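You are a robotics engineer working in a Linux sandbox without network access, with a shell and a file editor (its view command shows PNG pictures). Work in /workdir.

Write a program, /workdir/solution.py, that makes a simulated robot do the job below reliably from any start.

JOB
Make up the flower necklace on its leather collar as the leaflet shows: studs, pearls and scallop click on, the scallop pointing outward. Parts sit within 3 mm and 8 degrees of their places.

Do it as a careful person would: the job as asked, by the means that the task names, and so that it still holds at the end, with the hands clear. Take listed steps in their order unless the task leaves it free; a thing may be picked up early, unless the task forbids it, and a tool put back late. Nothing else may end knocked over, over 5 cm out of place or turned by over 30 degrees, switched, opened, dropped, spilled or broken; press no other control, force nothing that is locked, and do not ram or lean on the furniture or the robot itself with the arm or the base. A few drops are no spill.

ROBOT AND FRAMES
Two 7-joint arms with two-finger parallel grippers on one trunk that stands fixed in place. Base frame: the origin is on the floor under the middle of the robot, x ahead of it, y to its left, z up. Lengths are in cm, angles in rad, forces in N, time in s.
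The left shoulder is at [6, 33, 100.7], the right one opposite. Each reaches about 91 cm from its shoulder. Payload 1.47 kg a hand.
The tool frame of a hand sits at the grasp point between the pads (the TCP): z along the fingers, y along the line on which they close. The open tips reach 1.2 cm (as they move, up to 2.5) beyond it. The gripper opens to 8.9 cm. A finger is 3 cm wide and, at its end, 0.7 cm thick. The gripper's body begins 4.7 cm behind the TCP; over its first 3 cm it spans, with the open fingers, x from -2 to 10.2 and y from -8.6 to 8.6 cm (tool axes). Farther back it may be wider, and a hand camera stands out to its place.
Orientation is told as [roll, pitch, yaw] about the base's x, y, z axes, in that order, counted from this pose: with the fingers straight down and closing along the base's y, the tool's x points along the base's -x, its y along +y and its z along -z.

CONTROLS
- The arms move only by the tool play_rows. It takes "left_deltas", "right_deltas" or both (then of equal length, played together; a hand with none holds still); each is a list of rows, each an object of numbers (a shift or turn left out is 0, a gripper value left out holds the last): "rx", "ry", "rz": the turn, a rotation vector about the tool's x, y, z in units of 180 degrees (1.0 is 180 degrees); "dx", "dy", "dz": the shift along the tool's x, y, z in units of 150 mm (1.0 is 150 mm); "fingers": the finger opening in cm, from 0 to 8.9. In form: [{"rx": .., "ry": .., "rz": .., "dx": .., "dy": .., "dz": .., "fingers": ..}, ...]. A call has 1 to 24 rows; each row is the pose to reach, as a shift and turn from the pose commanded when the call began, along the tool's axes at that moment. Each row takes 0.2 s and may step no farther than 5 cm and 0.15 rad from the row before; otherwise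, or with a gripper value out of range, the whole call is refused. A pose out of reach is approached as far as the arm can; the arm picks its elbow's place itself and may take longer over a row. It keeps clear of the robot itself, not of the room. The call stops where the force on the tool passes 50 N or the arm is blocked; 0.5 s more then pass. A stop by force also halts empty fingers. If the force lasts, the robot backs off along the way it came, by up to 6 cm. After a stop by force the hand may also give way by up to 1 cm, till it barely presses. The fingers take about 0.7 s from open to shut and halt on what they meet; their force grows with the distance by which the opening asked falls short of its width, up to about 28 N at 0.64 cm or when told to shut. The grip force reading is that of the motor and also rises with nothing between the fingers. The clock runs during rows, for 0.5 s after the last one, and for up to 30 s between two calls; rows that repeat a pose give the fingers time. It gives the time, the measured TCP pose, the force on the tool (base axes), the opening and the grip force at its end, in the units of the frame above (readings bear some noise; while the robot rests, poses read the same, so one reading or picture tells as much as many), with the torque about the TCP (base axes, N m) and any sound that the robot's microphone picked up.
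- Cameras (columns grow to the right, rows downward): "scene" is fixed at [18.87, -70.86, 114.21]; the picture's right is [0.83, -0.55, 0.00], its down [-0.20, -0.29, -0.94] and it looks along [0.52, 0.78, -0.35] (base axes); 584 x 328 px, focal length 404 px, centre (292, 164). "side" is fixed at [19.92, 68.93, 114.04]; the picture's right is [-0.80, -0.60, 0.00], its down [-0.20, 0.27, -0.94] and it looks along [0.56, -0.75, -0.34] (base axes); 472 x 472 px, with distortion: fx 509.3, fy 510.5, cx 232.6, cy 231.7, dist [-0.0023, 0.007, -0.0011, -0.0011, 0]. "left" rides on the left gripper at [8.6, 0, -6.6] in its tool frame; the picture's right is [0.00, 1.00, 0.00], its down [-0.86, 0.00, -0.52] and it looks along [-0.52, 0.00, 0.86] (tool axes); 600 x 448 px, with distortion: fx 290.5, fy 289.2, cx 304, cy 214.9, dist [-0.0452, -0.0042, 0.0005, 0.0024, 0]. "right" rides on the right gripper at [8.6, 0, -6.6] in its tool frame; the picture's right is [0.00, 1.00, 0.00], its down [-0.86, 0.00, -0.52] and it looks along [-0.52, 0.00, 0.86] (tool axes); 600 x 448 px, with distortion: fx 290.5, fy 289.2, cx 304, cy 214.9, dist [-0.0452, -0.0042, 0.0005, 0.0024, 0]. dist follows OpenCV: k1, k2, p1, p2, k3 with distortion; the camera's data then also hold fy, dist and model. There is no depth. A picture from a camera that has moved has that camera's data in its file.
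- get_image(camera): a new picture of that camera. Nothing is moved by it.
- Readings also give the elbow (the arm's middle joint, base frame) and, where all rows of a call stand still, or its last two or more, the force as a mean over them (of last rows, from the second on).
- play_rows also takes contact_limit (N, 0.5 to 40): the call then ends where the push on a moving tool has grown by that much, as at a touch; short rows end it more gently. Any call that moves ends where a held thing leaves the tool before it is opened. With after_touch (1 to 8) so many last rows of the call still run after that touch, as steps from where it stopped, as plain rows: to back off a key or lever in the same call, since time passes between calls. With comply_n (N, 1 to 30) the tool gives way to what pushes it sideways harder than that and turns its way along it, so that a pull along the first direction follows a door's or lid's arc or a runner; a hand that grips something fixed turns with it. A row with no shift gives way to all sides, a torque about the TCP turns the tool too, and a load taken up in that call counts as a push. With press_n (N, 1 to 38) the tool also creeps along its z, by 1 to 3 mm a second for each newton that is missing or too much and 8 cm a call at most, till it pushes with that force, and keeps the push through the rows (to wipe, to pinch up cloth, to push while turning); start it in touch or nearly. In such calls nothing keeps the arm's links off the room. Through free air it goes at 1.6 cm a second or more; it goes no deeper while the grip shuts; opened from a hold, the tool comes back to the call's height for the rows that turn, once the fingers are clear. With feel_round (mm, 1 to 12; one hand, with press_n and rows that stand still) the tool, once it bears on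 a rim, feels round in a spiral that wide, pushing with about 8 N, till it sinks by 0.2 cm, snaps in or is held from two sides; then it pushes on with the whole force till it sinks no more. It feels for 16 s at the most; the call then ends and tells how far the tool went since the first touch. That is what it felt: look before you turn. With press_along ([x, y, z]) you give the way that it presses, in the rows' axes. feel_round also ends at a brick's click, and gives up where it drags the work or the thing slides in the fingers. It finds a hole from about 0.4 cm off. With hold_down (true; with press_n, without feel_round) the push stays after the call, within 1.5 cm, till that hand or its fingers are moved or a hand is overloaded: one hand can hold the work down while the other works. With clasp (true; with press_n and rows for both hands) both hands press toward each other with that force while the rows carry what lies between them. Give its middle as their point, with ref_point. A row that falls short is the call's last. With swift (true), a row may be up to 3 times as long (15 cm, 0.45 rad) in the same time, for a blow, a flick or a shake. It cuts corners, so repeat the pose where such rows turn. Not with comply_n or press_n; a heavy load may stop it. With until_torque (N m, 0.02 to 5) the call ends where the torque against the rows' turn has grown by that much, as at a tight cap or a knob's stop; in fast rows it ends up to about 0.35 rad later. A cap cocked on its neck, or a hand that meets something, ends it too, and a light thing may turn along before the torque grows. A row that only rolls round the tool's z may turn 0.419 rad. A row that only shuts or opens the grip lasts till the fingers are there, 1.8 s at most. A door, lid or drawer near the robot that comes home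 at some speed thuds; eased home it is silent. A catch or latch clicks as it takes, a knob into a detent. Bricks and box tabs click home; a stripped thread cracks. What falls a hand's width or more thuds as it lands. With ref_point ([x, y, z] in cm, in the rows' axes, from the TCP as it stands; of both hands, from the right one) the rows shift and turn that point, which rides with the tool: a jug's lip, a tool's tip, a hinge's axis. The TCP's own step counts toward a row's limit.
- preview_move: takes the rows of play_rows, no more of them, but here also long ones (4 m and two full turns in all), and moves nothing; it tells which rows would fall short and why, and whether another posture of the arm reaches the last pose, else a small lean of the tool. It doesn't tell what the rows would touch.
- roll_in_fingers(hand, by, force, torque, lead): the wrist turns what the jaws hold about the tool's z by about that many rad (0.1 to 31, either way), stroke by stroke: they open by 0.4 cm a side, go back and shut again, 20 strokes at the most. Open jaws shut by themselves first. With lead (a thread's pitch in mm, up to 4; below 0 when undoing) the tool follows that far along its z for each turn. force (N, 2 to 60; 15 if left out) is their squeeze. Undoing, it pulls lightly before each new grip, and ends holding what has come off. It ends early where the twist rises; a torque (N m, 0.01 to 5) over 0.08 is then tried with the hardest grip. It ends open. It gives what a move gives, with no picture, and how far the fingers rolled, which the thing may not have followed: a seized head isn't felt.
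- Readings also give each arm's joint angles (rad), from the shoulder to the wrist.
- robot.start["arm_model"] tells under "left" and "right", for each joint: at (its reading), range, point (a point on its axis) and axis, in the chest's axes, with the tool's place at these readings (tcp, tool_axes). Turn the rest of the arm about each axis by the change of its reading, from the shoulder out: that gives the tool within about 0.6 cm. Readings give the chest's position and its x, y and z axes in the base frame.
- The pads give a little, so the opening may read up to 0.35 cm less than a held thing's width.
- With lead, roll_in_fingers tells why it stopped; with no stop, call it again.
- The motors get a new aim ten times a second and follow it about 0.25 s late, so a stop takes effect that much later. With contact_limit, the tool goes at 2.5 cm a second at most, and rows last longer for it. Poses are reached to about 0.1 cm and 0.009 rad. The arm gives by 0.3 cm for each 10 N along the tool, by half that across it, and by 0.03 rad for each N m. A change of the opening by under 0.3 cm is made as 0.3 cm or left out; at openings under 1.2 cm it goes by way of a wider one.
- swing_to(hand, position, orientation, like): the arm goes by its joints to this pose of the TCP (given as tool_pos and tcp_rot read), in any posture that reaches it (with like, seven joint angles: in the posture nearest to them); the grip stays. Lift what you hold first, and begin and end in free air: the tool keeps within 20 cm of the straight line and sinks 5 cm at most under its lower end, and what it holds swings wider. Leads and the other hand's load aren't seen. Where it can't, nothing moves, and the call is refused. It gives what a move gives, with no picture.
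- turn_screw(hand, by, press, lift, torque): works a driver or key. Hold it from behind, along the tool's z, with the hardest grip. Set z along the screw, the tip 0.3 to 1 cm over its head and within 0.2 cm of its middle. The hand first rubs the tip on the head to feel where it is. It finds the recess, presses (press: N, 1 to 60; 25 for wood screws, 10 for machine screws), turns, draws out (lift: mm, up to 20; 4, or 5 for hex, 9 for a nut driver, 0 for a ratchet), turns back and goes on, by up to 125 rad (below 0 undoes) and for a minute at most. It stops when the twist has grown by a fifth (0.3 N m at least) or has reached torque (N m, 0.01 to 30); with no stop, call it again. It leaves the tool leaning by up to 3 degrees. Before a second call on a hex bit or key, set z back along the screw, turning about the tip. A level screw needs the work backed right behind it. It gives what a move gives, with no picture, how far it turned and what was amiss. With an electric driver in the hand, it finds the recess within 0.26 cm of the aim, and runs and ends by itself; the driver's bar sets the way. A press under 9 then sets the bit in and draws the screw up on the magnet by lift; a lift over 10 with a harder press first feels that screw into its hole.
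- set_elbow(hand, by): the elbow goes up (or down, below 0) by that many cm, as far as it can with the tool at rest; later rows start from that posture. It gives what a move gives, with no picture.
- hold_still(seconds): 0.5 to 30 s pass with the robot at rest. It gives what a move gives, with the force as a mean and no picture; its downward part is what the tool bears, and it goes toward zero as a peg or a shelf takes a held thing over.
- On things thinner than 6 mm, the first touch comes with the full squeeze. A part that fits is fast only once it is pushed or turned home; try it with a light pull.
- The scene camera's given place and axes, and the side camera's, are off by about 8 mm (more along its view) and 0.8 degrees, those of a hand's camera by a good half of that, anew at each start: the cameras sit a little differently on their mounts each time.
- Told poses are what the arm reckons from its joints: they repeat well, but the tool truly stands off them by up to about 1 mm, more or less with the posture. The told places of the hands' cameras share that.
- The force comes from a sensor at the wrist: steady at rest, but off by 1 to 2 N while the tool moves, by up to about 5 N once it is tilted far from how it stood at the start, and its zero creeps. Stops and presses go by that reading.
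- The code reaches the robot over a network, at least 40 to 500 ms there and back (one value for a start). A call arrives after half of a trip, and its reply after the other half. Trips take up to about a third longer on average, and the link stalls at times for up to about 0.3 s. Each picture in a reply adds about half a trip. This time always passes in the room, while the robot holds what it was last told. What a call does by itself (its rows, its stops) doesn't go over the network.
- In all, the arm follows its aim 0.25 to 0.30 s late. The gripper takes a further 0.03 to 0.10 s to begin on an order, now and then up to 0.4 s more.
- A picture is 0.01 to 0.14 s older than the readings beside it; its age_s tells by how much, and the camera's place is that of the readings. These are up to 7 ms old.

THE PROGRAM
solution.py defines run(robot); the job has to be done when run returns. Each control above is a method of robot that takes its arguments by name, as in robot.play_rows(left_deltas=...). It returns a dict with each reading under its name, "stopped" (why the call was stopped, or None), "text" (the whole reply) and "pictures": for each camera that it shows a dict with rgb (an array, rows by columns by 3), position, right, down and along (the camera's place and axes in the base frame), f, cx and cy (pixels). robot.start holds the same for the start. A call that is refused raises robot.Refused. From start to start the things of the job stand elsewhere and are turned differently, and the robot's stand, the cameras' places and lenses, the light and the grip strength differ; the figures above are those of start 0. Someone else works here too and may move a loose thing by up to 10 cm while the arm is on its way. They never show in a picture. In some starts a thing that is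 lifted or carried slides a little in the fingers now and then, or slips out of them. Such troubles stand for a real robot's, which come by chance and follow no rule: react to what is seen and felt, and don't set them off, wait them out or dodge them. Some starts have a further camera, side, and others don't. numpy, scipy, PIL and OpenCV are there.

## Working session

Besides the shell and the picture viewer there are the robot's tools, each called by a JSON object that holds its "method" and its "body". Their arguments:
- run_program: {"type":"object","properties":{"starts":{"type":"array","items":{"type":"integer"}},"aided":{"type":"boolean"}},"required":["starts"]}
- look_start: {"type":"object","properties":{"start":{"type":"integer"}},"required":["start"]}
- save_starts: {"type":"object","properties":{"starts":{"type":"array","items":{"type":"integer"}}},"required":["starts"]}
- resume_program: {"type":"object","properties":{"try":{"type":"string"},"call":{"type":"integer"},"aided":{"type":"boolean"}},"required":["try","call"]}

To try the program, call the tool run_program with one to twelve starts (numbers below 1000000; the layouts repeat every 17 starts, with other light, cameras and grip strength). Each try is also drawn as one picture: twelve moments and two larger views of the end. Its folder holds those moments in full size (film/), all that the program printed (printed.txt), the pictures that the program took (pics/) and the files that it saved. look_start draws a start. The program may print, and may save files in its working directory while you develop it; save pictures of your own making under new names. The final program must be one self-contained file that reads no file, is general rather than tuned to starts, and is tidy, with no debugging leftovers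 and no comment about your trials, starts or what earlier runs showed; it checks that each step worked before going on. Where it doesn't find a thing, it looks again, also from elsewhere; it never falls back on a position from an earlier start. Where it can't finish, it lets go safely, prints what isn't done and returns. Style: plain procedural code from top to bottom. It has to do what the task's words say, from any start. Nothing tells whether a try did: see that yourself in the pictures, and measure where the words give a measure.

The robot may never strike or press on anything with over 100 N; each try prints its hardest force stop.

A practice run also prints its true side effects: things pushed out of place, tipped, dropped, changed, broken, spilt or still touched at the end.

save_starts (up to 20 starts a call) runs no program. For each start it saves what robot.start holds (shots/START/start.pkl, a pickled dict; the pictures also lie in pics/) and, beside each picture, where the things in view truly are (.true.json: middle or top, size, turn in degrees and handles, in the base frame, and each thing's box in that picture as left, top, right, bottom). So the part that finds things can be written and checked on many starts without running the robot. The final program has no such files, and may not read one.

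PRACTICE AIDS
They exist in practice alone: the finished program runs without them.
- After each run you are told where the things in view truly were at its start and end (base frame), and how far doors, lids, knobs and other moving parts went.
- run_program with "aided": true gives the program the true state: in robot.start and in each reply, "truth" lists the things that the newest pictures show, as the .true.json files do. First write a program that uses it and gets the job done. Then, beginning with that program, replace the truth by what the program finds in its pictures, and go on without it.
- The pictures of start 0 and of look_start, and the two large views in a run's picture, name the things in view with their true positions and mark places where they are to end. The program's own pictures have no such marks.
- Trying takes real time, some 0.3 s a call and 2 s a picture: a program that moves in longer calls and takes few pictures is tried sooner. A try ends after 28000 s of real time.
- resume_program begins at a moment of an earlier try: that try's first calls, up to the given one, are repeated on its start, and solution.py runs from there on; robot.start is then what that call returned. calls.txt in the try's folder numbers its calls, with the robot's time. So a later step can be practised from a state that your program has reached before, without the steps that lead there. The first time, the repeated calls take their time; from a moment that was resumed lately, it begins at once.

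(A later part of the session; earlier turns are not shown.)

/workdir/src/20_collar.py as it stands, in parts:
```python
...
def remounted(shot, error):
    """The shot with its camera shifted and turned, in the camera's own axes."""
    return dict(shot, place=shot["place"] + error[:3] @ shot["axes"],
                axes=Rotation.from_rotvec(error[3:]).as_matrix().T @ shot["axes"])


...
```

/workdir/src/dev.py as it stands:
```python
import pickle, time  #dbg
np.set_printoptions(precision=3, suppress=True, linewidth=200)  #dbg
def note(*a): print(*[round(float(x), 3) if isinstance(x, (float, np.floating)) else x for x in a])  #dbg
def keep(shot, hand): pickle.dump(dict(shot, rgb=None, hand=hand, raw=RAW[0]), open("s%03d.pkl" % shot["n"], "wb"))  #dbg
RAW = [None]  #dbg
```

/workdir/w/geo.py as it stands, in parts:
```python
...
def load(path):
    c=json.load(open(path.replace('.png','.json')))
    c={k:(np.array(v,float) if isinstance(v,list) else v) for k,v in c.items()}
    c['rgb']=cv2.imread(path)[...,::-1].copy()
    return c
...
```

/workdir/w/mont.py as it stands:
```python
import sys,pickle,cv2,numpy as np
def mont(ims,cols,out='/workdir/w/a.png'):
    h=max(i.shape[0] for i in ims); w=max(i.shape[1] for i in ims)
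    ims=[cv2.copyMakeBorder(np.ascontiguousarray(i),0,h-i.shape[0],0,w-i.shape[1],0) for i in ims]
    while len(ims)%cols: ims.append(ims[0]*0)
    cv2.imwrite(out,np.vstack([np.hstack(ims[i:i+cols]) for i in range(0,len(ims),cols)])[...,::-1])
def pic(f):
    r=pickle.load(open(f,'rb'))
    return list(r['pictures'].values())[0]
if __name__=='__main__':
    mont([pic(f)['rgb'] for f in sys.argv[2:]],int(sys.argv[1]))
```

{"method": "run_program", "body": {"starts": [3,4,5,6,7,8,9,10]}}

```text
start 3: the program ran to its end; ended at 104 s after 43 calls; force stops 0; side effects: none; picture: runs/010_start3/film.png
truly, at the start (base frame, cm): resin flower middle [75.9, 24.4, 75.2], turned -88.0 degrees; resin flower middle [77.6, -28.3, 75.2], turned -90.0 degrees; resin flower middle [69.1, 17.8, 75.2], turned -54.0 degrees; resin flower middle [82.6, 31.1, 75.2], turned -37.0 degrees; resin flower middle [60.6, -36.6, 75.2], turned -39.0 degrees; turquoise stud middle [68.6, 30.6, 75.5], turned -88.0 degrees; turquoise stud middle [76.1, 18.1, 75.5], turned -88.0 degrees; turquoise stud middle [64.2, -24.3, 75.5], turned -107.0 degrees; turquoise stud middle [69.1, -32.5, 75.5], turned -107.0 degrees; turquoise stud middle [75.8, -34.5, 75.5], turned -107.0 degrees; pearl middle [68.9, 24.2, 75.4], turned -88.0 degrees; pearl middle [75.6, 30.8, 75.4], turned -88.0 degrees; pearl middle [83.1, 18.3, 75.4], turned -88.0 degrees; pearl middle [62.4, -30.5, 75.4], turned -107.0 degrees; pearl middle [70.9, -26.3, 75.4], turned -107.0 degrees; pearl middle [74.0, -40.6, 75.4], turned -107.0 degrees
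truly, at the end (base frame, cm): resin flower middle [75.9, 24.4, 75.2], turned -88.0 degrees; resin flower middle [77.6, -28.3, 75.2], turned -90.0 degrees; resin flower middle [69.1, 17.8, 75.2], turned -54.0 degrees; resin flower middle [82.6, 31.1, 75.2], turned -37.0 degrees; resin flower middle [60.6, -36.6, 75.2], turned -39.0 degrees; turquoise stud middle [68.6, 30.6, 75.5], turned -88.0 degrees; turquoise stud middle [76.1, 18.1, 75.5], turned -88.0 degrees; turquoise stud middle [64.2, -24.3, 75.5], turned -107.0 degrees; turquoise stud middle [69.1, -32.5, 75.5], turned -107.0 degrees; turquoise stud middle [75.8, -34.5, 75.5], turned -107.0 degrees; pearl middle [68.9, 24.2, 75.4], turned -88.0 degrees; pearl middle [75.6, 30.8, 75.4], turned -88.0 degrees; pearl middle [83.1, 18.3, 75.4], turned -88.0 degrees; pearl middle [62.4, -30.5, 75.4], turned -107.0 degrees; pearl middle [70.9, -26.3, 75.4], turned -107.0 degrees; pearl middle [74.0, -40.6, 75.4], turned -107.0 degrees
rough side 0.945 [72.25  -4.    76.     0.058]
twist left -2.796 [0.663, -0.358, -0.271, 2.136, -0.096, 1.353, -2.707]
parked left -0.104 [0.187, -0.049, -0.295, 2.175, 0.012, 0.819, -0.12] [55.0, 37.97, 95.94]
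twist right -2.418 [-0.246, 0.145, -0.515, 1.714, 0.075, 1.302, 2.365]
parked right 0.102 [0.089, -0.052, -0.197, 2.178, 0.024, 0.815, -0.126] [54.97, -37.98, 96.04]
view left 1 0.928 [71.5   -2.5   75.     0.017] 178
view left 2 0.918 [71.5   -2.75  75.     0.017] 168
view left 3 0.907 [71.25  -3.    75.     0.017] 170
view left 4 0.916 [71.25  -3.25  75.     0.067] 160
view left 5 0.91 [71.25  -2.5   75.     0.017] 168
view left 6 0.905 [72.    -2.5   75.     0.017] 173
view left 7 0.895 [71.75  -2.5   75.    -0.033] 177
mount left [ 0.129 -0.195 -0.265  0.    -0.001  0.008] [71.671 -2.879 75.598 -0.   ] [0.042 0.02  0.043 0.007 0.041 0.014 0.027] [156.297 108.5    63.781]
True 4.116
twist left -0.033 [0.414, 0.365, -0.463, 1.99, 0.405, 0.398, -0.325]
parked left -0.101 [0.485, -0.063, -0.585, 2.182, -0.023, 0.812, -0.087] [55.01, 37.97, 96.02]
view right 10 0.925 [72.    -3.    74.5    0.017] 174
view right 11 0.919 [72.25  -3.    75.     0.017] 167
view right 12 0.882 [71.75  -2.5   75.    -0.033] 174
view right 13 0.888 [71.75  -3.    74.5    0.017] 173
view right 14 0.913 [71.75  -3.25  74.5    0.067] 169
view right 15 0.908 [71.5   -3.    74.5   -0.033] 152
view right 16 0.91 [71.75  -3.5   74.5    0.017] 162
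mount right [-0.017  0.504 -0.524 -0.002 -0.002 -0.007] [71.666 -3.045 75.62   0.001] [0.025 0.003 0.015 0.016 0.02  0.014 0.003] [196.101 129.375  81.461]
True 4.106
twist right 0.127 [-0.346, 0.351, 0.218, 1.981, -0.016, 0.372, -0.14]
parked right 0.103 [-0.347, -0.054, 0.234, 2.183, 0.051, 0.812, -0.145] [54.98, -37.99, 95.95]

start 4: the program ran to its end; ended at 87 s after 43 calls; force stops 0; side effects: none; picture: runs/010_start4/film.png
truly, at the start (base frame, cm): resin flower middle [67.7, 25.8, 75.2], turned -92.0 degrees; resin flower middle [73.5, -25.3, 75.2], turned -80.0 degrees; resin flower middle [60.5, 19.7, 75.2], turned -58.0 degrees; resin flower middle [75.0, 31.9, 75.2], turned -41.0 degrees; resin flower middle [58.1, -36.4, 75.2], turned -29.0 degrees; turquoise stud middle [61.0, 32.5, 75.5], turned -92.0 degrees; turquoise stud middle [67.5, 19.4, 75.5], turned -92.0 degrees; turquoise stud middle [59.6, -23.7, 75.5], turned -97.0 degrees; turquoise stud middle [65.8, -30.8, 75.5], turned -97.0 degrees; turquoise stud middle [72.7, -31.6, 75.5], turned -97.0 degrees; pearl middle [60.7, 26.1, 75.4], turned -92.0 degrees; pearl middle [68.0, 32.2, 75.4], turned -92.0 degrees; pearl middle [74.5, 19.1, 75.4], turned -92.0 degrees; pearl middle [58.8, -30.0, 75.4], turned -97.0 degrees; pearl middle [66.5, -24.5, 75.4], turned -97.0 degrees; pearl middle [72.0, -38.0, 75.4], turned -97.0 degrees
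truly, at the end (base frame, cm): resin flower middle [67.7, 25.8, 75.2], turned -92.0 degrees; resin flower middle [73.5, -25.3, 75.2], turned -80.0 degrees; resin flower middle [60.5, 19.7, 75.2], turned -58.0 degrees; resin flower middle [75.0, 31.9, 75.2], turned -41.0 degrees; resin flower middle [58.1, -36.4, 75.2], turned -29.0 degrees; turquoise stud middle [61.0, 32.5, 75.5], turned -92.0 degrees; turquoise stud middle [67.5, 19.4, 75.5], turned -92.0 degrees; turquoise stud middle [59.6, -23.7, 75.5], turned -97.0 degrees; turquoise stud middle [65.8, -30.8, 75.5], turned -97.0 degrees; turquoise stud middle [72.7, -31.6, 75.5], turned -97.0 degrees; pearl middle [60.7, 26.1, 75.4], turned -92.0 degrees; pearl middle [68.0, 32.2, 75.4], turned -92.0 degrees; pearl middle [74.5, 19.1, 75.4], turned -92.0 degrees; pearl middle [58.8, -30.0, 75.4], turned -97.0 degrees; pearl middle [66.5, -24.5, 75.4], turned -97.0 degrees; pearl middle [72.0, -38.0, 75.4], turned -97.0 degrees
rough side 0.919 [71.25  -4.    76.     0.158]
twist left -2.945 [1.307, -0.398, -0.951, 2.079, -0.333, 1.318, -2.66]
parked left -0.103 [0.787, -0.08, -0.881, 2.178, -0.054, 0.813, -0.068] [55.01, 38.04, 96.02]
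twist right 2.646 [0.75, -0.141, -0.236, 1.936, -0.035, 1.344, -2.618]
parked right 0.102 [0.265, -0.054, -0.372, 2.178, 0.005, 0.817, -0.11] [55.0, -37.99, 96.02]
view left 1 0.926 [71.75  -3.25  75.5    0.017] 178
view left 2 0.909 [71.75  -3.25  75.5    0.017] 171
view left 3 0.919 [71.75  -3.    75.5    0.017] 162
view left 4 0.901 [71.75  -3.    75.5    0.017] 151
view left 5 0.91 [71.5   -3.25  75.5    0.017] 167
view left 6 0.906 [71.5   -3.25  75.5    0.067] 175
view left 7 0.892 [71.25  -3.25  75.5    0.017] 178
mount left [-0.15  -0.014  0.311 -0.012 -0.003  0.   ] [71.622 -2.965 75.648 -0.001] [0.034 0.016 0.032 0.012 0.011 0.023 0.009] [206.403 146.551  93.375]
True 4.054
twist left -0.032 [0.761, 0.487, -0.85, 1.953, 0.757, 0.501, -0.555]
parked left -0.102 [1.173, -0.166, -1.244, 2.175, -0.188, 0.829, 0.031] [54.97, 37.99, 96.01]
view right 10 0.924 [71.75  -2.75  75.5   -0.033] 175
view right 11 0.918 [71.75  -2.75  75.5   -0.033] 171
view right 12 0.895 [71.5   -3.    75.5   -0.033] 174
view right 13 0.901 [71.5   -3.    75.5   -0.033] 173
view right 14 0.917 [71.5   -3.    75.5    0.017] 172
view right 15 0.912 [71.5   -2.5   75.    -0.083] 153
view right 16 0.912 [71.75  -3.    75.5    0.017] 161
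mount right [ 0.078  0.008  0.062 -0.004  0.005 -0.008] [71.673 -3.007 75.662  0.   ] [0.023 0.018 0.03  0.014 0.009 0.023 0.008] [154.586 103.175  62.   ]
True 4.125
twist right 0.128 [-0.192, 0.342, 0.061, 1.979, 0.101, 0.377, -0.229]
parked right 0.102 [-0.162, -0.052, 0.052, 2.18, 0.035, 0.813, -0.131] [54.97, -38.04, 95.97]

start 5: the program ran to its end; ended at 92 s after 43 calls; force stops 0; side effects: none; picture: runs/010_start5/film.png
truly, at the start (base frame, cm): resin flower middle [75.9, 26.6, 75.2], turned -92.0 degrees; resin flower middle [73.2, -25.1, 75.2], turned -62.0 degrees; resin flower middle [68.7, 20.4, 75.2], turned -58.0 degrees; resin flower middle [83.1, 32.8, 75.2], turned -41.0 degrees; resin flower middle [61.9, -40.3, 75.2], turned -11.0 degrees; turquoise stud middle [69.1, 33.2, 75.5], turned -92.0 degrees; turquoise stud middle [75.7, 20.2, 75.5], turned -92.0 degrees; turquoise stud middle [59.5, -27.7, 75.5], turned -79.0 degrees; turquoise stud middle [67.5, -32.7, 75.5], turned -79.0 degrees; turquoise stud middle [74.4, -31.4, 75.5], turned -79.0 degrees; pearl middle [68.9, 26.8, 75.4], turned -92.0 degrees; pearl middle [76.1, 33.0, 75.4], turned -92.0 degrees; pearl middle [82.7, 20.0, 75.4], turned -92.0 degrees; pearl middle [60.7, -34.0, 75.4], turned -79.0 degrees; pearl middle [66.3, -26.4, 75.4], turned -79.0 degrees; pearl middle [75.6, -37.6, 75.4], turned -79.0 degrees
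truly, at the end (base frame, cm): resin flower middle [75.9, 26.6, 75.2], turned -92.0 degrees; resin flower middle [73.2, -25.1, 75.2], turned -62.0 degrees; resin flower middle [68.7, 20.4, 75.2], turned -58.0 degrees; resin flower middle [83.1, 32.8, 75.2], turned -41.0 degrees; resin flower middle [61.9, -40.3, 75.2], turned -11.0 degrees; turquoise stud middle [69.1, 33.2, 75.5], turned -92.0 degrees; turquoise stud middle [75.7, 20.2, 75.5], turned -92.0 degrees; turquoise stud middle [59.5, -27.7, 75.5], turned -79.0 degrees; turquoise stud middle [67.5, -32.7, 75.5], turned -79.0 degrees; turquoise stud middle [74.4, -31.4, 75.5], turned -79.0 degrees; pearl middle [68.9, 26.8, 75.4], turned -92.0 degrees; pearl middle [76.1, 33.0, 75.4], turned -92.0 degrees; pearl middle [82.7, 20.0, 75.4], turned -92.0 degrees; pearl middle [60.7, -34.0, 75.4], turned -79.0 degrees; pearl middle [66.3, -26.4, 75.4], turned -79.0 degrees; pearl middle [75.6, -37.6, 75.4], turned -79.0 degrees
rough side 0.946 [72.25  -3.25  74.    -0.042]
twist left -2.809 [0.661, -0.365, -0.283, 2.239, -0.105, 1.257, -2.712]
parked left -0.1 [0.194, -0.056, -0.298, 2.183, 0.007, 0.808, -0.106] [54.99, 38.0, 96.01]
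twist right 2.688 [1.511, -0.349, -0.901, 1.972, -0.278, 1.396, -2.449]
parked right 0.102 [0.829, -0.091, -0.922, 2.185, -0.068, 0.808, -0.056] [54.97, -37.98, 95.94]
view left 1 0.916 [71.75  -3.25  75.     0.017] 180
view left 2 0.909 [72.    -3.5   75.     0.067] 172
view left 3 0.915 [72.    -3.    75.     0.017] 159
view left 4 0.903 [71.75  -3.25  75.     0.067] 150
view left 5 0.907 [71.75  -3.25  75.     0.017] 163
view left 6 0.903 [71.75  -3.25  75.     0.067] 173
view left 7 0.896 [71.5   -3.25  75.     0.017] 180
mount left [ 0.022  0.213 -0.215 -0.009 -0.008  0.007] [71.761 -3.056 75.72  -0.004] [0.02  0.012 0.012 0.009 0.025 0.011 0.007] [176.49  128.438  81.701]
True 3.989
twist left -0.032 [0.417, 0.368, -0.464, 1.983, 0.403, 0.401, -0.323]
parked left -0.102 [0.485, -0.066, -0.585, 2.187, -0.024, 0.806, -0.087] [54.96, 37.99, 95.95]
view right 10 0.917 [71.5   -3.25  74.     0.017] 179
view right 11 0.921 [72.    -3.    74.     0.017] 167
view right 12 0.891 [71.75  -3.    74.     0.017] 167
view right 13 0.894 [72.    -3.5   74.     0.017] 171
view right 14 0.908 [71.25  -3.5   74.     0.067] 167
view right 15 0.902 [71.25  -2.75  74.     0.017] 155
view right 16 0.899 [71.75  -3.    74.    -0.033] 166
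mount right [-0.12   0.3   -1.337  0.003  0.001 -0.001] [71.717 -3.005 75.604  0.   ] [0.029 0.009 0.021 0.009 0.028 0.012 0.007] [146.564  98.281  60.816]
True 3.983
twist right 0.127 [0.25, 0.375, -0.4, 1.957, 0.45, 0.422, -0.466]
parked right 0.102 [0.382, -0.058, -0.485, 2.182, -0.009, 0.81, -0.099] [55.04, -38.02, 96.0]

start 6: the program ran to its end; ended at 88 s after 43 calls; force stops 0; side effects: none; picture: runs/010_start6/film.png
truly, at the start (base frame, cm): resin flower middle [66.6, 27.3, 75.2], turned -80.0 degrees; resin flower middle [80.2, -28.1, 75.2], turned -89.0 degrees; resin flower middle [60.8, 19.8, 75.2], turned -46.0 degrees; resin flower middle [72.4, 34.8, 75.2], turned -29.0 degrees; resin flower middle [63.2, -36.4, 75.2], turned -38.0 degrees; turquoise stud middle [58.6, 32.4, 75.5], turned -80.0 degrees; turquoise stud middle [67.7, 21.0, 75.5], turned -80.0 degrees; turquoise stud middle [66.8, -24.1, 75.5], turned -106.0 degrees; turquoise stud middle [71.7, -32.3, 75.5], turned -106.0 degrees; turquoise stud middle [78.5, -34.2, 75.5], turned -106.0 degrees; pearl middle [59.7, 26.1, 75.4], turned -80.0 degrees; pearl middle [65.5, 33.6, 75.4], turned -80.0 degrees; pearl middle [74.6, 22.1, 75.4], turned -80.0 degrees; pearl middle [65.0, -30.3, 75.4], turned -106.0 degrees; pearl middle [73.5, -26.1, 75.4], turned -106.0 degrees; pearl middle [76.7, -40.4, 75.4], turned -106.0 degrees
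truly, at the end (base frame, cm): resin flower middle [66.6, 27.3, 75.2], turned -80.0 degrees; resin flower middle [80.2, -28.1, 75.2], turned -89.0 degrees; resin flower middle [60.8, 19.8, 75.2], turned -46.0 degrees; resin flower middle [72.4, 34.8, 75.2], turned -29.0 degrees; resin flower middle [63.2, -36.4, 75.2], turned -38.0 degrees; turquoise stud middle [58.6, 32.4, 75.5], turned -80.0 degrees; turquoise stud middle [67.7, 21.0, 75.5], turned -80.0 degrees; turquoise stud middle [66.8, -24.1, 75.5], turned -106.0 degrees; turquoise stud middle [71.7, -32.3, 75.5], turned -106.0 degrees; turquoise stud middle [78.5, -34.2, 75.5], turned -106.0 degrees; pearl middle [59.7, 26.1, 75.4], turned -80.0 degrees; pearl middle [65.5, 33.6, 75.4], turned -80.0 degrees; pearl middle [74.6, 22.1, 75.4], turned -80.0 degrees; pearl middle [65.0, -30.3, 75.4], turned -106.0 degrees; pearl middle [73.5, -26.1, 75.4], turned -106.0 degrees; pearl middle [76.7, -40.4, 75.4], turned -106.0 degrees
rough side 0.944 [72.5   -4.25  76.    -0.042]
twist left -2.738 [0.689, -0.272, -0.246, 2.047, -0.068, 1.358, -2.677]
parked left -0.103 [0.209, -0.052, -0.316, 2.178, 0.01, 0.817, -0.115] [54.99, 38.04, 96.03]
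twist right 2.726 [1.48, -0.414, -0.862, 1.976, -0.314, 1.449, -2.443]
parked right 0.1 [0.775, -0.079, -0.869, 2.18, -0.059, 0.812, -0.061] [55.02, -37.98, 95.97]
view left 1 0.925 [72.25  -3.25  76.     0.017] 176
view left 2 0.907 [72.    -3.25  76.     0.017] 174
view left 3 0.91 [71.75  -2.75  76.     0.017] 162
view left 4 0.9 [72.    -2.75  76.     0.067] 149
view left 5 0.909 [72.25  -3.25  76.     0.017] 166
view left 6 0.907 [71.75  -3.75  76.     0.017] 179
view left 7 0.899 [71.75  -3.5   76.     0.017] 181
mount left [ 0.232  0.233  0.854 -0.006 -0.005 -0.002] [71.743 -3.032 75.649 -0.004] [0.022 0.01  0.003 0.01  0.025 0.005 0.006] [155.438 110.625  70.422]
True 4.049
twist left -0.032 [0.426, 0.374, -0.473, 1.986, 0.424, 0.394, -0.337]
parked left -0.102 [0.501, -0.061, -0.602, 2.178, -0.023, 0.817, -0.089] [54.97, 38.03, 96.03]
view right 10 0.925 [71.75  -3.25  75.     0.017] 174
view right 11 0.92 [71.75  -3.25  75.     0.017] 167
view right 12 0.893 [72.    -3.    75.     0.017] 174
view right 13 0.896 [72.    -3.25  75.     0.067] 170
view right 14 0.926 [71.5   -3.5   75.     0.067] 173
view right 15 0.909 [71.25  -2.75  75.    -0.033] 152
view right 16 0.908 [71.5   -3.    75.     0.017] 169
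mount right [-0.244  0.22  -0.174  0.012 -0.003  0.01 ] [71.709 -2.962 75.593 -0.   ] [0.022 0.017 0.01  0.013 0.022 0.005 0.007] [155.625 101.078  62.097]
True 4.033
twist right 0.127 [0.241, 0.375, -0.391, 1.96, 0.454, 0.419, -0.469]
parked right 0.104 [0.375, -0.056, -0.478, 2.175, -0.005, 0.819, -0.108] [55.02, -37.98, 96.03]

start 7: the program ran to its end; ended at 90 s after 43 calls; force stops 0; side effects: none; picture: runs/010_start7/film.png
truly, at the start (base frame, cm): resin flower middle [69.8, 24.4, 75.2], turned -98.0 degrees; resin flower middle [77.0, -27.3, 75.2], turned -59.0 degrees; resin flower middle [62.1, 19.0, 75.2], turned -64.0 degrees; resin flower middle [77.6, 29.8, 75.2], turned -47.0 degrees; resin flower middle [66.6, -43.2, 75.2], turned -8.0 degrees; turquoise stud middle [63.8, 31.7, 75.5], turned -98.0 degrees; turquoise stud middle [69.0, 18.1, 75.5], turned -98.0 degrees; turquoise stud middle [63.5, -30.8, 75.5], turned -76.0 degrees; turquoise stud middle [71.8, -35.3, 75.5], turned -76.0 degrees; turquoise stud middle [78.6, -33.5, 75.5], turned -76.0 degrees; pearl middle [62.9, 25.3, 75.4], turned -98.0 degrees; pearl middle [70.7, 30.8, 75.4], turned -98.0 degrees; pearl middle [75.9, 17.1, 75.4], turned -98.0 degrees; pearl middle [65.0, -37.0, 75.4], turned -76.0 degrees; pearl middle [70.3, -29.1, 75.4], turned -76.0 degrees; pearl middle [80.2, -39.8, 75.4], turned -76.0 degrees
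truly, at the end (base frame, cm): resin flower middle [69.8, 24.4, 75.2], turned -98.0 degrees; resin flower middle [77.0, -27.3, 75.2], turned -59.0 degrees; resin flower middle [62.1, 19.0, 75.2], turned -64.0 degrees; resin flower middle [77.6, 29.8, 75.2], turned -47.0 degrees; resin flower middle [66.6, -43.2, 75.2], turned -8.0 degrees; turquoise stud middle [63.8, 31.7, 75.5], turned -98.0 degrees; turquoise stud middle [69.0, 18.1, 75.5], turned -98.0 degrees; turquoise stud middle [63.5, -30.8, 75.5], turned -76.0 degrees; turquoise stud middle [71.8, -35.3, 75.5], turned -76.0 degrees; turquoise stud middle [78.6, -33.5, 75.5], turned -76.0 degrees; pearl middle [62.9, 25.3, 75.4], turned -98.0 degrees; pearl middle [70.7, 30.8, 75.4], turned -98.0 degrees; pearl middle [75.9, 17.1, 75.4], turned -98.0 degrees; pearl middle [65.0, -37.0, 75.4], turned -76.0 degrees; pearl middle [70.3, -29.1, 75.4], turned -76.0 degrees; pearl middle [80.2, -39.8, 75.4], turned -76.0 degrees
rough side 0.947 [71.5   -2.5   74.    -0.042]
twist left 2.371 [-0.716, -0.253, -0.054, 2.197, -0.012, 1.199, 2.379]
parked left -0.103 [-0.168, -0.054, 0.059, 2.18, 0.03, 0.819, -0.129] [54.91, 37.99, 96.05]
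twist right 2.683 [1.454, -0.314, -0.874, 2.039, -0.246, 1.314, -2.473]
parked right 0.101 [0.773, -0.082, -0.867, 2.183, -0.058, 0.808, -0.061] [55.02, -37.98, 95.95]
view left 1 0.922 [72.    -2.75  75.5    0.017] 165
view left 2 0.921 [72.    -2.75  75.5    0.017] 170
view left 3 0.91 [71.5   -2.75  75.5   -0.033] 169
view left 4 0.918 [71.25  -3.    75.     0.017] 159
view left 5 0.925 [71.75  -2.75  75.5   -0.033] 170
view left 6 0.909 [72.    -3.    75.5   -0.033] 178
view left 7 0.894 [72.    -3.25  75.5    0.017] 178
mount left [ 0.268  0.275 -0.093  0.011  0.001  0.007] [71.691 -3.023 75.732 -0.002] [0.022 0.051 0.047 0.044 0.036 0.027 0.09 ] [177.606 120.594  72.301]
mount left [ 0.267  0.273 -0.093  0.011  0.001  0.006] [71.7   -3.025 75.715 -0.001] [0.022 0.049 0.03  0.03  0.042 0.041] [177.606 120.594  72.301]
True 4.219
twist left -0.032 [0.07, 0.332, -0.105, 1.995, 0.126, 0.37, -0.127]
parked left -0.102 [0.049, -0.051, -0.159, 2.178, 0.024, 0.817, -0.124] [54.94, 38.07, 95.98]
view right 10 0.917 [72.    -3.    75.    -0.033] 176
view right 11 0.914 [72.    -3.    75.     0.017] 171
view right 12 0.887 [72.    -2.75  75.     0.017] 177
view right 13 0.901 [72.    -3.    75.     0.017] 174
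view right 14 0.925 [71.75  -3.25  75.     0.017] 169
view right 15 0.912 [71.5   -3.    75.    -0.033] 151
view right 16 0.912 [71.75  -3.25  75.     0.017] 164
mount right [-0.297  0.282 -0.328  0.001  0.006 -0.011] [71.726 -2.957 75.709 -0.   ] [0.031 0.013 0.026 0.016 0.018 0.014 0.035] [159.883 102.703  60.562]
True 4.045
twist right 0.127 [0.236, 0.372, -0.387, 1.955, 0.452, 0.428, -0.468]
parked right 0.103 [0.374, -0.052, -0.476, 2.175, -0.005, 0.82, -0.106] [55.02, -38.02, 95.98]

start 8: the program ran to its end; ended at 83 s after 43 calls; force stops 0; side effects: none; picture: runs/010_start8/film.png
truly, at the start (base frame, cm): resin flower middle [69.2, 24.9, 75.2], turned -90.0 degrees; resin flower middle [74.4, -26.4, 75.2], turned -77.0 degrees; resin flower middle [62.2, 18.5, 75.2], turned -56.0 degrees; resin flower middle [76.2, 31.3, 75.2], turned -39.0 degrees; resin flower middle [59.5, -38.2, 75.2], turned -26.0 degrees; turquoise stud middle [62.2, 31.3, 75.5], turned -90.0 degrees; turquoise stud middle [69.2, 18.5, 75.5], turned -90.0 degrees; turquoise stud middle [60.4, -25.4, 75.5], turned -94.0 degrees; turquoise stud middle [66.9, -32.3, 75.5], turned -94.0 degrees; turquoise stud middle [73.9, -32.8, 75.5], turned -94.0 degrees; pearl middle [62.2, 24.9, 75.4], turned -90.0 degrees; pearl middle [69.2, 31.3, 75.4], turned -90.0 degrees; pearl middle [76.2, 18.5, 75.4], turned -90.0 degrees; pearl middle [59.9, -31.8, 75.4], turned -94.0 degrees; pearl middle [67.4, -25.9, 75.4], turned -94.0 degrees; pearl middle [73.4, -39.2, 75.4], turned -94.0 degrees
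truly, at the end (base frame, cm): resin flower middle [69.2, 24.9, 75.2], turned -90.0 degrees; resin flower middle [74.4, -26.4, 75.2], turned -77.0 degrees; resin flower middle [62.2, 18.5, 75.2], turned -56.0 degrees; resin flower middle [76.2, 31.3, 75.2], turned -39.0 degrees; resin flower middle [59.5, -38.2, 75.2], turned -26.0 degrees; turquoise stud middle [62.2, 31.3, 75.5], turned -90.0 degrees; turquoise stud middle [69.2, 18.5, 75.5], turned -90.0 degrees; turquoise stud middle [60.4, -25.4, 75.5], turned -94.0 degrees; turquoise stud middle [66.9, -32.3, 75.5], turned -94.0 degrees; turquoise stud middle [73.9, -32.8, 75.5], turned -94.0 degrees; pearl middle [62.2, 24.9, 75.4], turned -90.0 degrees; pearl middle [69.2, 31.3, 75.4], turned -90.0 degrees; pearl middle [76.2, 18.5, 75.4], turned -90.0 degrees; pearl middle [59.9, -31.8, 75.4], turned -94.0 degrees; pearl middle [67.4, -25.9, 75.4], turned -94.0 degrees; pearl middle [73.4, -39.2, 75.4], turned -94.0 degrees
rough side 0.942 [70.75  -2.25  76.    -0.042]
twist left -2.857 [0.628, -0.426, -0.265, 2.073, -0.108, 1.482, -2.747]
parked left -0.101 [0.148, -0.051, -0.257, 2.176, 0.017, 0.817, -0.119] [55.0, 38.02, 95.98]
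twist right 2.863 [-1.183, 0.464, 1.672, 1.943, -0.483, 1.283, -2.492]
parked right 0.102 [-2.039, 0.131, 1.958, 2.173, -0.138, 0.826, -0.005] [55.05, -38.01, 96.05]
view left 1 0.926 [71.75  -3.25  75.     0.017] 181
view left 2 0.914 [72.    -3.25  75.     0.017] 172
view left 3 0.914 [72.    -3.    75.     0.067] 162
view left 4 0.901 [71.5   -3.5   74.5    0.067] 153
view left 5 0.912 [71.5   -3.    75.    -0.033] 166
view left 6 0.904 [71.5   -3.    75.     0.017] 174
view left 7 0.897 [71.5   -3.25  75.     0.017] 178
mount left [-0.026  0.336 -0.372  0.002 -0.007  0.006] [71.716 -2.992 75.673 -0.004] [0.031 0.016 0.008 0.023 0.011 0.011 0.019] [175.896 125.625  82.857]
True 4.038
twist left -0.031 [0.384, 0.361, -0.431, 1.986, 0.382, 0.398, -0.307]
parked left -0.101 [0.443, -0.058, -0.545, 2.176, -0.01, 0.817, -0.096] [55.06, 38.0, 96.04]
view right 10 0.922 [71.5   -2.5   75.     0.017] 180
view right 11 0.912 [71.75  -2.5   75.     0.017] 174
view right 12 0.895 [71.    -3.    75.    -0.033] 175
view right 13 0.893 [71.    -3.25  75.     0.017] 172
view right 14 0.909 [71.25  -2.5   75.     0.017] 166
view right 15 0.904 [72.    -2.5   75.    -0.033] 149
view right 16 0.915 [72.25  -2.75  75.     0.017] 162
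mount right [ 0.54   0.192 -0.263 -0.     0.002 -0.003] [71.664 -3.015 75.552 -0.001] [0.026 0.014 0.038 0.02  0.02  0.026 0.049] [143.328  95.93   57.438]
True 4.018
twist right 0.129 [-2.347, -0.634, 2.082, 1.897, 1.04, 0.656, -0.824]
parked right 0.102 [-1.646, -0.463, 1.4, 2.147, 0.625, 0.958, -0.555] [54.94, -37.95, 96.04]

start 9: the program ran to its end; ended at 100 s after 43 calls; force stops 0; side effects: none; picture: runs/010_start9/film.png
truly, at the start (base frame, cm): resin flower middle [74.2, 28.7, 75.2], turned -86.0 degrees; resin flower middle [72.8, -26.1, 75.2], turned -71.0 degrees; resin flower middle [67.8, 21.8, 75.2], turned -52.0 degrees; resin flower middle [80.7, 35.6, 75.2], turned -35.0 degrees; resin flower middle [59.2, -39.3, 75.2], turned -20.0 degrees; turquoise stud middle [66.8, 34.5, 75.5], turned -86.0 degrees; turquoise stud middle [74.7, 22.3, 75.5], turned -86.0 degrees; turquoise stud middle [58.8, -26.5, 75.5], turned -88.0 degrees; turquoise stud middle [66.0, -32.7, 75.5], turned -88.0 degrees; turquoise stud middle [73.0, -32.5, 75.5], turned -88.0 degrees; pearl middle [67.3, 28.2, 75.4], turned -86.0 degrees; pearl middle [73.8, 35.1, 75.4], turned -86.0 degrees; pearl middle [81.7, 22.9, 75.4], turned -86.0 degrees; pearl middle [59.0, -32.9, 75.4], turned -88.0 degrees; pearl middle [65.8, -26.3, 75.4], turned -88.0 degrees; pearl middle [73.2, -38.9, 75.4], turned -88.0 degrees
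truly, at the end (base frame, cm): resin flower middle [74.2, 28.7, 75.2], turned -86.0 degrees; resin flower middle [72.8, -26.1, 75.2], turned -71.0 degrees; resin flower middle [67.8, 21.8, 75.2], turned -52.0 degrees; resin flower middle [80.7, 35.6, 75.2], turned -35.0 degrees; resin flower middle [59.2, -39.3, 75.2], turned -20.0 degrees; turquoise stud middle [66.8, 34.5, 75.5], turned -86.0 degrees; turquoise stud middle [74.7, 22.3, 75.5], turned -86.0 degrees; turquoise stud middle [58.8, -26.5, 75.5], turned -88.0 degrees; turquoise stud middle [66.0, -32.7, 75.5], turned -88.0 degrees; turquoise stud middle [73.0, -32.5, 75.5], turned -88.0 degrees; pearl middle [67.3, 28.2, 75.4], turned -86.0 degrees; pearl middle [73.8, 35.1, 75.4], turned -86.0 degrees; pearl middle [81.7, 22.9, 75.4], turned -86.0 degrees; pearl middle [59.0, -32.9, 75.4], turned -88.0 degrees; pearl middle [65.8, -26.3, 75.4], turned -88.0 degrees; pearl middle [73.2, -38.9, 75.4], turned -88.0 degrees
rough side 0.944 [71.25  -3.    76.     0.058]
twist left -2.773 [0.668, -0.318, -0.251, 2.049, -0.082, 1.405, -2.697]
parked left -0.1 [0.185, -0.054, -0.291, 2.182, 0.012, 0.812, -0.112] [54.98, 38.0, 95.96]
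twist right 2.711 [1.494, -0.4, -0.888, 2.019, -0.314, 1.391, -2.436]
parked right 0.103 [0.819, -0.087, -0.913, 2.18, -0.065, 0.815, -0.059] [54.98, -38.02, 96.05]
view left 1 0.927 [71.5   -3.5   75.5   -0.033] 176
view left 2 0.918 [71.5   -3.75  75.5    0.017] 166
view left 3 0.927 [72.    -3.25  75.5    0.017] 161
view left 4 0.906 [72.    -3.25  75.5    0.017] 153
view left 5 0.919 [71.5   -3.5   75.5   -0.033] 167
view left 6 0.911 [71.    -3.    75.5   -0.033] 173
view left 7 0.9 [71.    -3.    75.5    0.017] 178
mount left [-0.477  0.178  0.364  0.001 -0.002  0.001] [71.625 -3.015 75.542 -0.002] [0.04  0.054 0.052 0.024 0.021 0.023 0.049] [165.85  115.547  69.931]
True 4.119
twist left -0.033 [0.403, 0.37, -0.45, 1.983, 0.4, 0.403, -0.321]
parked left -0.102 [0.469, -0.063, -0.567, 2.185, -0.026, 0.808, -0.086] [54.94, 37.99, 95.94]
view right 10 0.926 [71.25  -3.5   76.    -0.033] 177
view right 11 0.928 [71.25  -3.5   75.5    0.017] 174
view right 12 0.908 [72.    -3.5   76.    -0.033] 172
view right 13 0.915 [72.    -3.5   76.     0.017] 171
view right 14 0.929 [71.25  -3.5   76.     0.017] 166
view right 15 0.927 [71.25  -2.75  76.    -0.033] 165
view right 16 0.92 [71.25  -2.75  76.    -0.033] 169
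mount right [-0.078 -0.578  0.365  0.001 -0.008 -0.006] [71.682 -3.027 75.609 -0.003] [0.014 0.014 0.012 0.011 0.021 0.012 0.004] [157.844 103.578  60.153]
True 3.951
twist right 0.129 [0.244, 0.377, -0.398, 1.957, 0.475, 0.422, -0.489]
parked right 0.102 [0.387, -0.059, -0.492, 2.182, -0.005, 0.813, -0.101] [54.94, -38.03, 95.98]

start 10: the program ran to its end; ended at 80 s after 43 calls; force stops 0; side effects: none; picture: runs/010_start10/film.png
truly, at the start (base frame, cm): resin flower middle [70.3, 26.3, 75.2], turned -75.0 degrees; resin flower middle [76.0, -32.2, 75.2], turned -94.0 degrees; resin flower middle [65.2, 18.3, 75.2], turned -41.0 degrees; resin flower middle [75.4, 34.3, 75.2], turned -24.0 degrees; resin flower middle [58.4, -39.3, 75.2], turned -43.0 degrees; turquoise stud middle [61.9, 30.6, 75.5], turned -75.0 degrees; turquoise stud middle [72.0, 20.1, 75.5], turned -75.0 degrees; turquoise stud middle [62.9, -27.3, 75.5], turned -111.0 degrees; turquoise stud middle [67.2, -35.7, 75.5], turned -111.0 degrees; turquoise stud middle [73.8, -38.2, 75.5], turned -111.0 degrees; pearl middle [63.5, 24.4, 75.4], turned -75.0 degrees; pearl middle [68.6, 32.5, 75.4], turned -75.0 degrees; pearl middle [78.7, 22.0, 75.4], turned -75.0 degrees; pearl middle [60.7, -33.3, 75.4], turned -111.0 degrees; pearl middle [69.5, -29.7, 75.4], turned -111.0 degrees; pearl middle [71.5, -44.2, 75.4], turned -111.0 degrees
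truly, at the end (base frame, cm): resin flower middle [70.3, 26.3, 75.2], turned -75.0 degrees; resin flower middle [76.0, -32.2, 75.2], turned -94.0 degrees; resin flower middle [65.2, 18.3, 75.2], turned -41.0 degrees; resin flower middle [75.4, 34.3, 75.2], turned -24.0 degrees; resin flower middle [58.4, -39.3, 75.2], turned -43.0 degrees; turquoise stud middle [61.9, 30.6, 75.5], turned -75.0 degrees; turquoise stud middle [72.0, 20.1, 75.5], turned -75.0 degrees; turquoise stud middle [62.9, -27.3, 75.5], turned -111.0 degrees; turquoise stud middle [67.2, -35.7, 75.5], turned -111.0 degrees; turquoise stud middle [73.8, -38.2, 75.5], turned -111.0 degrees; pearl middle [63.5, 24.4, 75.4], turned -75.0 degrees; pearl middle [68.6, 32.5, 75.4], turned -75.0 degrees; pearl middle [78.7, 22.0, 75.4], turned -75.0 degrees; pearl middle [60.7, -33.3, 75.4], turned -111.0 degrees; pearl middle [69.5, -29.7, 75.4], turned -111.0 degrees; pearl middle [71.5, -44.2, 75.4], turned -111.0 degrees
rough side 0.932 [71.5   -3.25  76.    -0.142]
twist left -2.83 [0.646, -0.396, -0.269, 2.107, -0.105, 1.421, -2.728]
parked left -0.103 [0.168, -0.052, -0.272, 2.178, 0.01, 0.817, -0.117] [54.98, 37.99, 95.99]
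twist right -2.425 [-0.661, 0.133, -0.058, 1.754, 0.007, 1.258, 2.421]
parked right 0.102 [-0.298, -0.052, 0.187, 2.18, 0.045, 0.815, -0.138] [54.98, -38.04, 96.0]
view left 1 0.935 [71.25  -2.5   75.     0.017] 168
view left 2 0.926 [71.5   -2.5   75.    -0.033] 170
view left 3 0.914 [71.25  -3.25  75.     0.017] 168
view left 4 0.921 [71.    -3.5   75.     0.067] 159
view left 5 0.923 [71.    -2.25  75.    -0.033] 168
view left 6 0.901 [72.    -2.25  75.     0.017] 172
view left 7 0.896 [72.    -2.5   75.     0.017] 177
mount left [ 0.107 -0.26  -0.265  0.008  0.     0.01 ] [71.712 -2.935 75.527 -0.002] [0.036 0.011 0.038 0.018 0.017 0.02  0.029] [190.203 128.781  76.484]
True 4.218
twist left -0.034 [0.405, 0.367, -0.452, 1.99, 0.41, 0.391, -0.33]
parked left -0.101 [0.476, -0.063, -0.576, 2.178, -0.024, 0.817, -0.086] [54.96, 37.96, 96.06]
view right 10 0.926 [71.5   -2.75  75.5   -0.033] 166
view right 11 0.917 [71.5   -2.75  75.5   -0.033] 169
view right 12 0.885 [71.5   -3.    75.5   -0.033] 172
view right 13 0.897 [71.5   -3.25  75.5    0.017] 176
view right 14 0.923 [71.25  -3.    75.5    0.067] 172
view right 15 0.915 [71.25  -2.25  75.    -0.083] 152
view right 16 0.919 [71.75  -2.75  75.5    0.017] 166
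mount right [ 0.267 -0.163  0.029 -0.001 -0.003 -0.003] [71.626 -2.962 75.559  0.003] [0.02  0.018 0.021 0.01  0.028 0.02  0.018] [143.117  94.641  54.531]
True 4.095
twist right 0.127 [-0.614, 0.389, 0.497, 1.972, -0.265, 0.387, 0.033]
parked right 0.101 [-0.7, -0.063, 0.583, 2.18, 0.077, 0.815, -0.162] [54.98, -37.98, 96.0]
```

```bash
cd /workdir/w; ls ../runs/010_start3; cat > lib.py <<'E'
import sys,glob,pickle,os
src=''.join(open(f).read() for f in sorted(glob.glob('/workdir/src/[0-9]*.py')))
exec(open('/workdir/src/dev.py').read()); exec(src)
from mont import mont
def ld(run,n,job=None):
    s=pickle.load(open('/workdir/runs/%s/s%03d.pkl'%(run,n),'rb')); s['rgb']=s['raw'].astype(np.float32)
    if job: s=remounted(s,job['eye'][s['hand']])
    return s
def ldjob(run): return pickle.load(open('/workdir/runs/%s/job.pkl'%run,'rb'))
def u8(a): return np.clip(a,0,255).astype(np.uint8)
E
python3 -c "
from lib import *
mont([ld(r,n)['raw'] for r in ('010_start3','010_start7','010_start9') for n in (8,9,17,18)][:12],3)
"
```

```text
calls.txt
film
film.png
job.pkl
pics
printed.txt
s001.pkl
s002.pkl
s003.pkl
s004.pkl
s005.pkl
s006.pkl
s007.pkl
s008.pkl
s009.pkl
s010.pkl
s011.pkl
s012.pkl
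s013.pkl
s014.pkl
s015.pkl
s016.pkl
s017.pkl
s018.pkl
solution.pyTraceback (most recent call last):
  File "<string>", line 2, in <module>
    from lib import *
  File "/workdir/w/lib.py", line 3, in <module>
    exec(open('/workdir/src/dev.py').read()); exec(src)
    ~~~~^^^^^^^^^^^^^^^^^^^^^^^^^^^^^^^^^^^^
  File "<string>", line 2, in <module>
    from lib import *
    ^^
NameError: name 'np' is not defined
```

View /workdir/w/a.png

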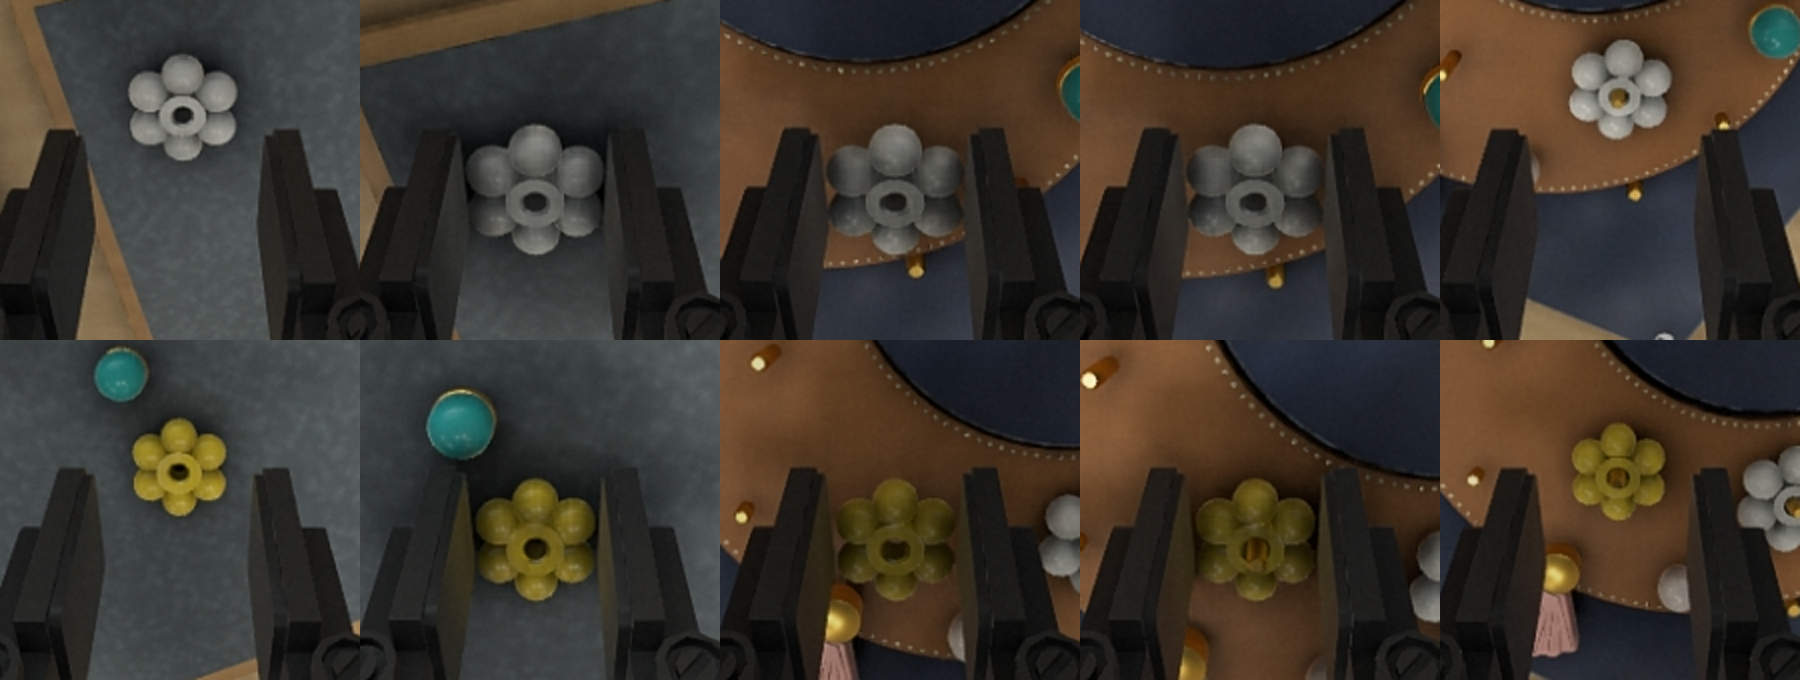

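```bash
cd /workdir/w; sed -i 's/^import sys,glob,pickle,os/import sys,glob,pickle,os,numpy as np/' lib.py
python3 -c "
from lib import *
mont([ld(r,n)['raw'] for r in ('010_start3','010_start7') for n in (8,9,17,18)][:6],3)
"
```

```text
(no output)
```

View /workdir/w/a.png

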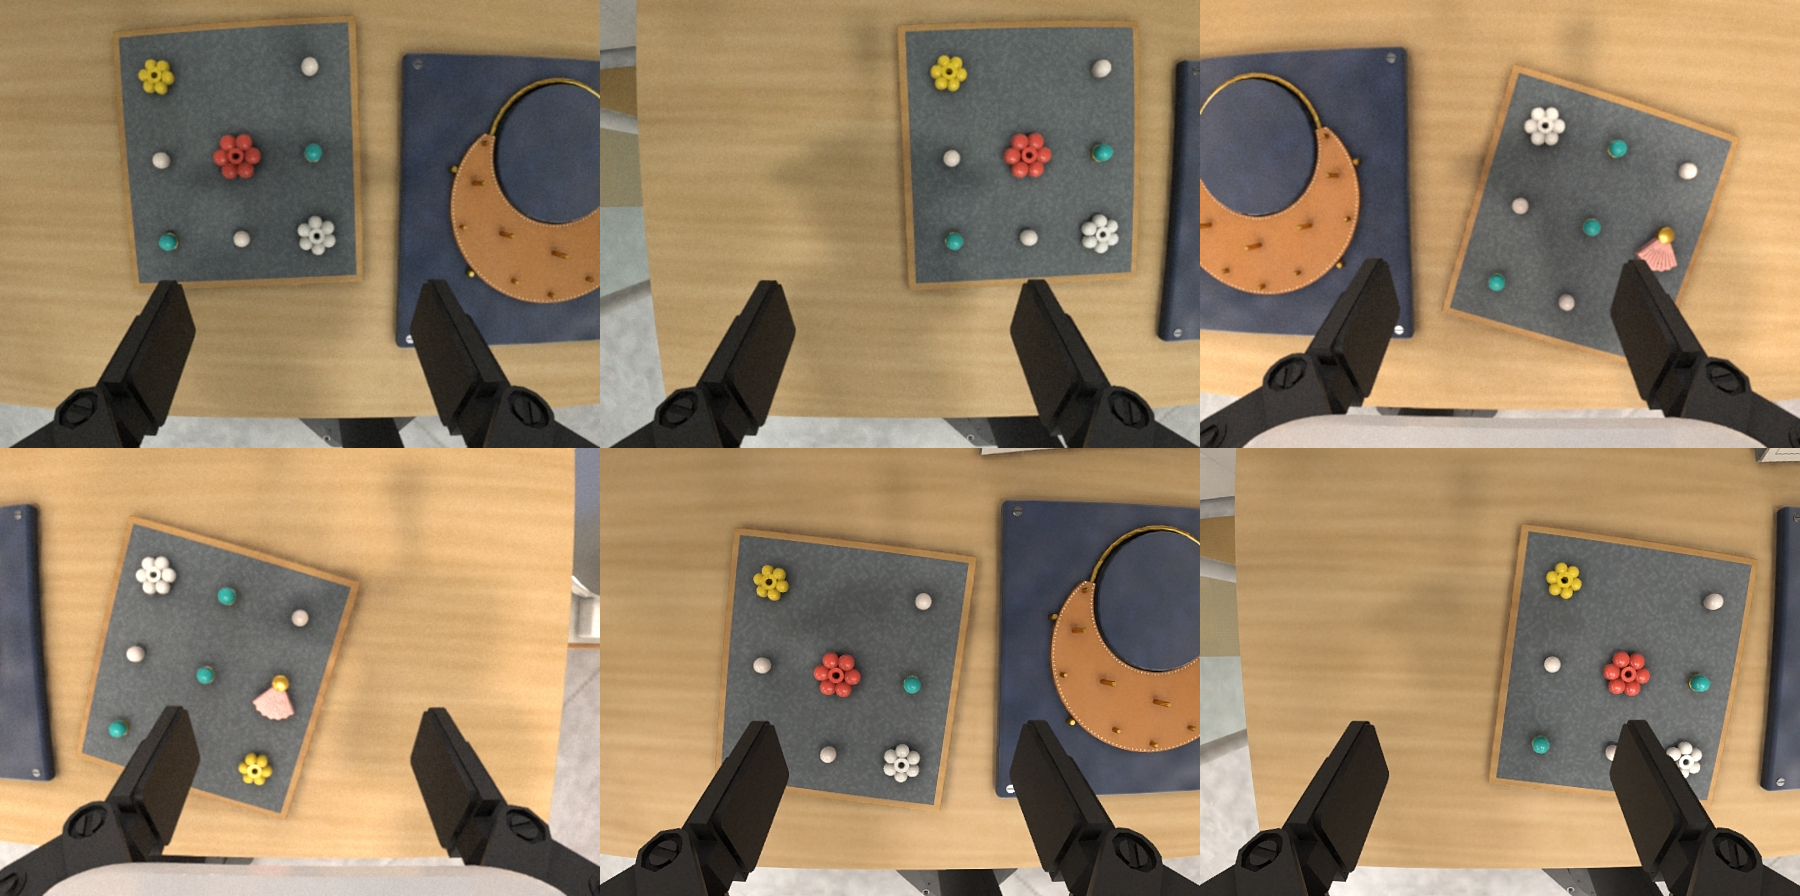

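```bash
cd /workdir/w; ls ../shots/3/pics; python3 - <<'E'
from lib import *
import json,re
print(json.load(open('/workdir/shots/3/pics/000_scene.true.json')).__repr__()[:700])
E
```

```text
000_left.json
000_left.png
000_left.true.json
000_right.json
000_right.png
000_right.true.json
000_scene.json
000_scene.png
000_scene.true.json
000_side.json
000_side.png
000_side.true.json
{'time_s': 0.0, 'things': [{'name': 'resin flower', 'centre': [75.9, 24.4, 75.2], 'size': [4.0, 4.0, 0.9], 'yaw': -88.0, 'tilt': 0, 'foot_top_z': [74.8, 75.7], 'box': [204, 266, 229, 282]}, {'name': 'resin flower', 'centre': [77.6, -28.3, 75.2], 'size': [3.4, 3.4, 0.9], 'yaw': -90.0, 'tilt': 0, 'foot_top_z': [74.8, 75.7], 'box': [291, 164, 303, 171]}, {'name': 'resin flower', 'centre': [69.1, 17.8, 75.2], 'size': [3.4, 3.4, 0.9], 'yaw': -54.0, 'tilt': 0, 'foot_top_z': [74.8, 75.7], 'box': [260, 252, 280, 265]}, {'name': 'resin flower', 'centre': [82.6, 31.1, 75.2], 'size': [3.0, 3.0, 0.9], 'yaw': -37.0, 'tilt': 0, 'foot_top_z': [74.8, 75.7], 'box': [146, 284, 166, 298]}, {'name': 'resin flow
```

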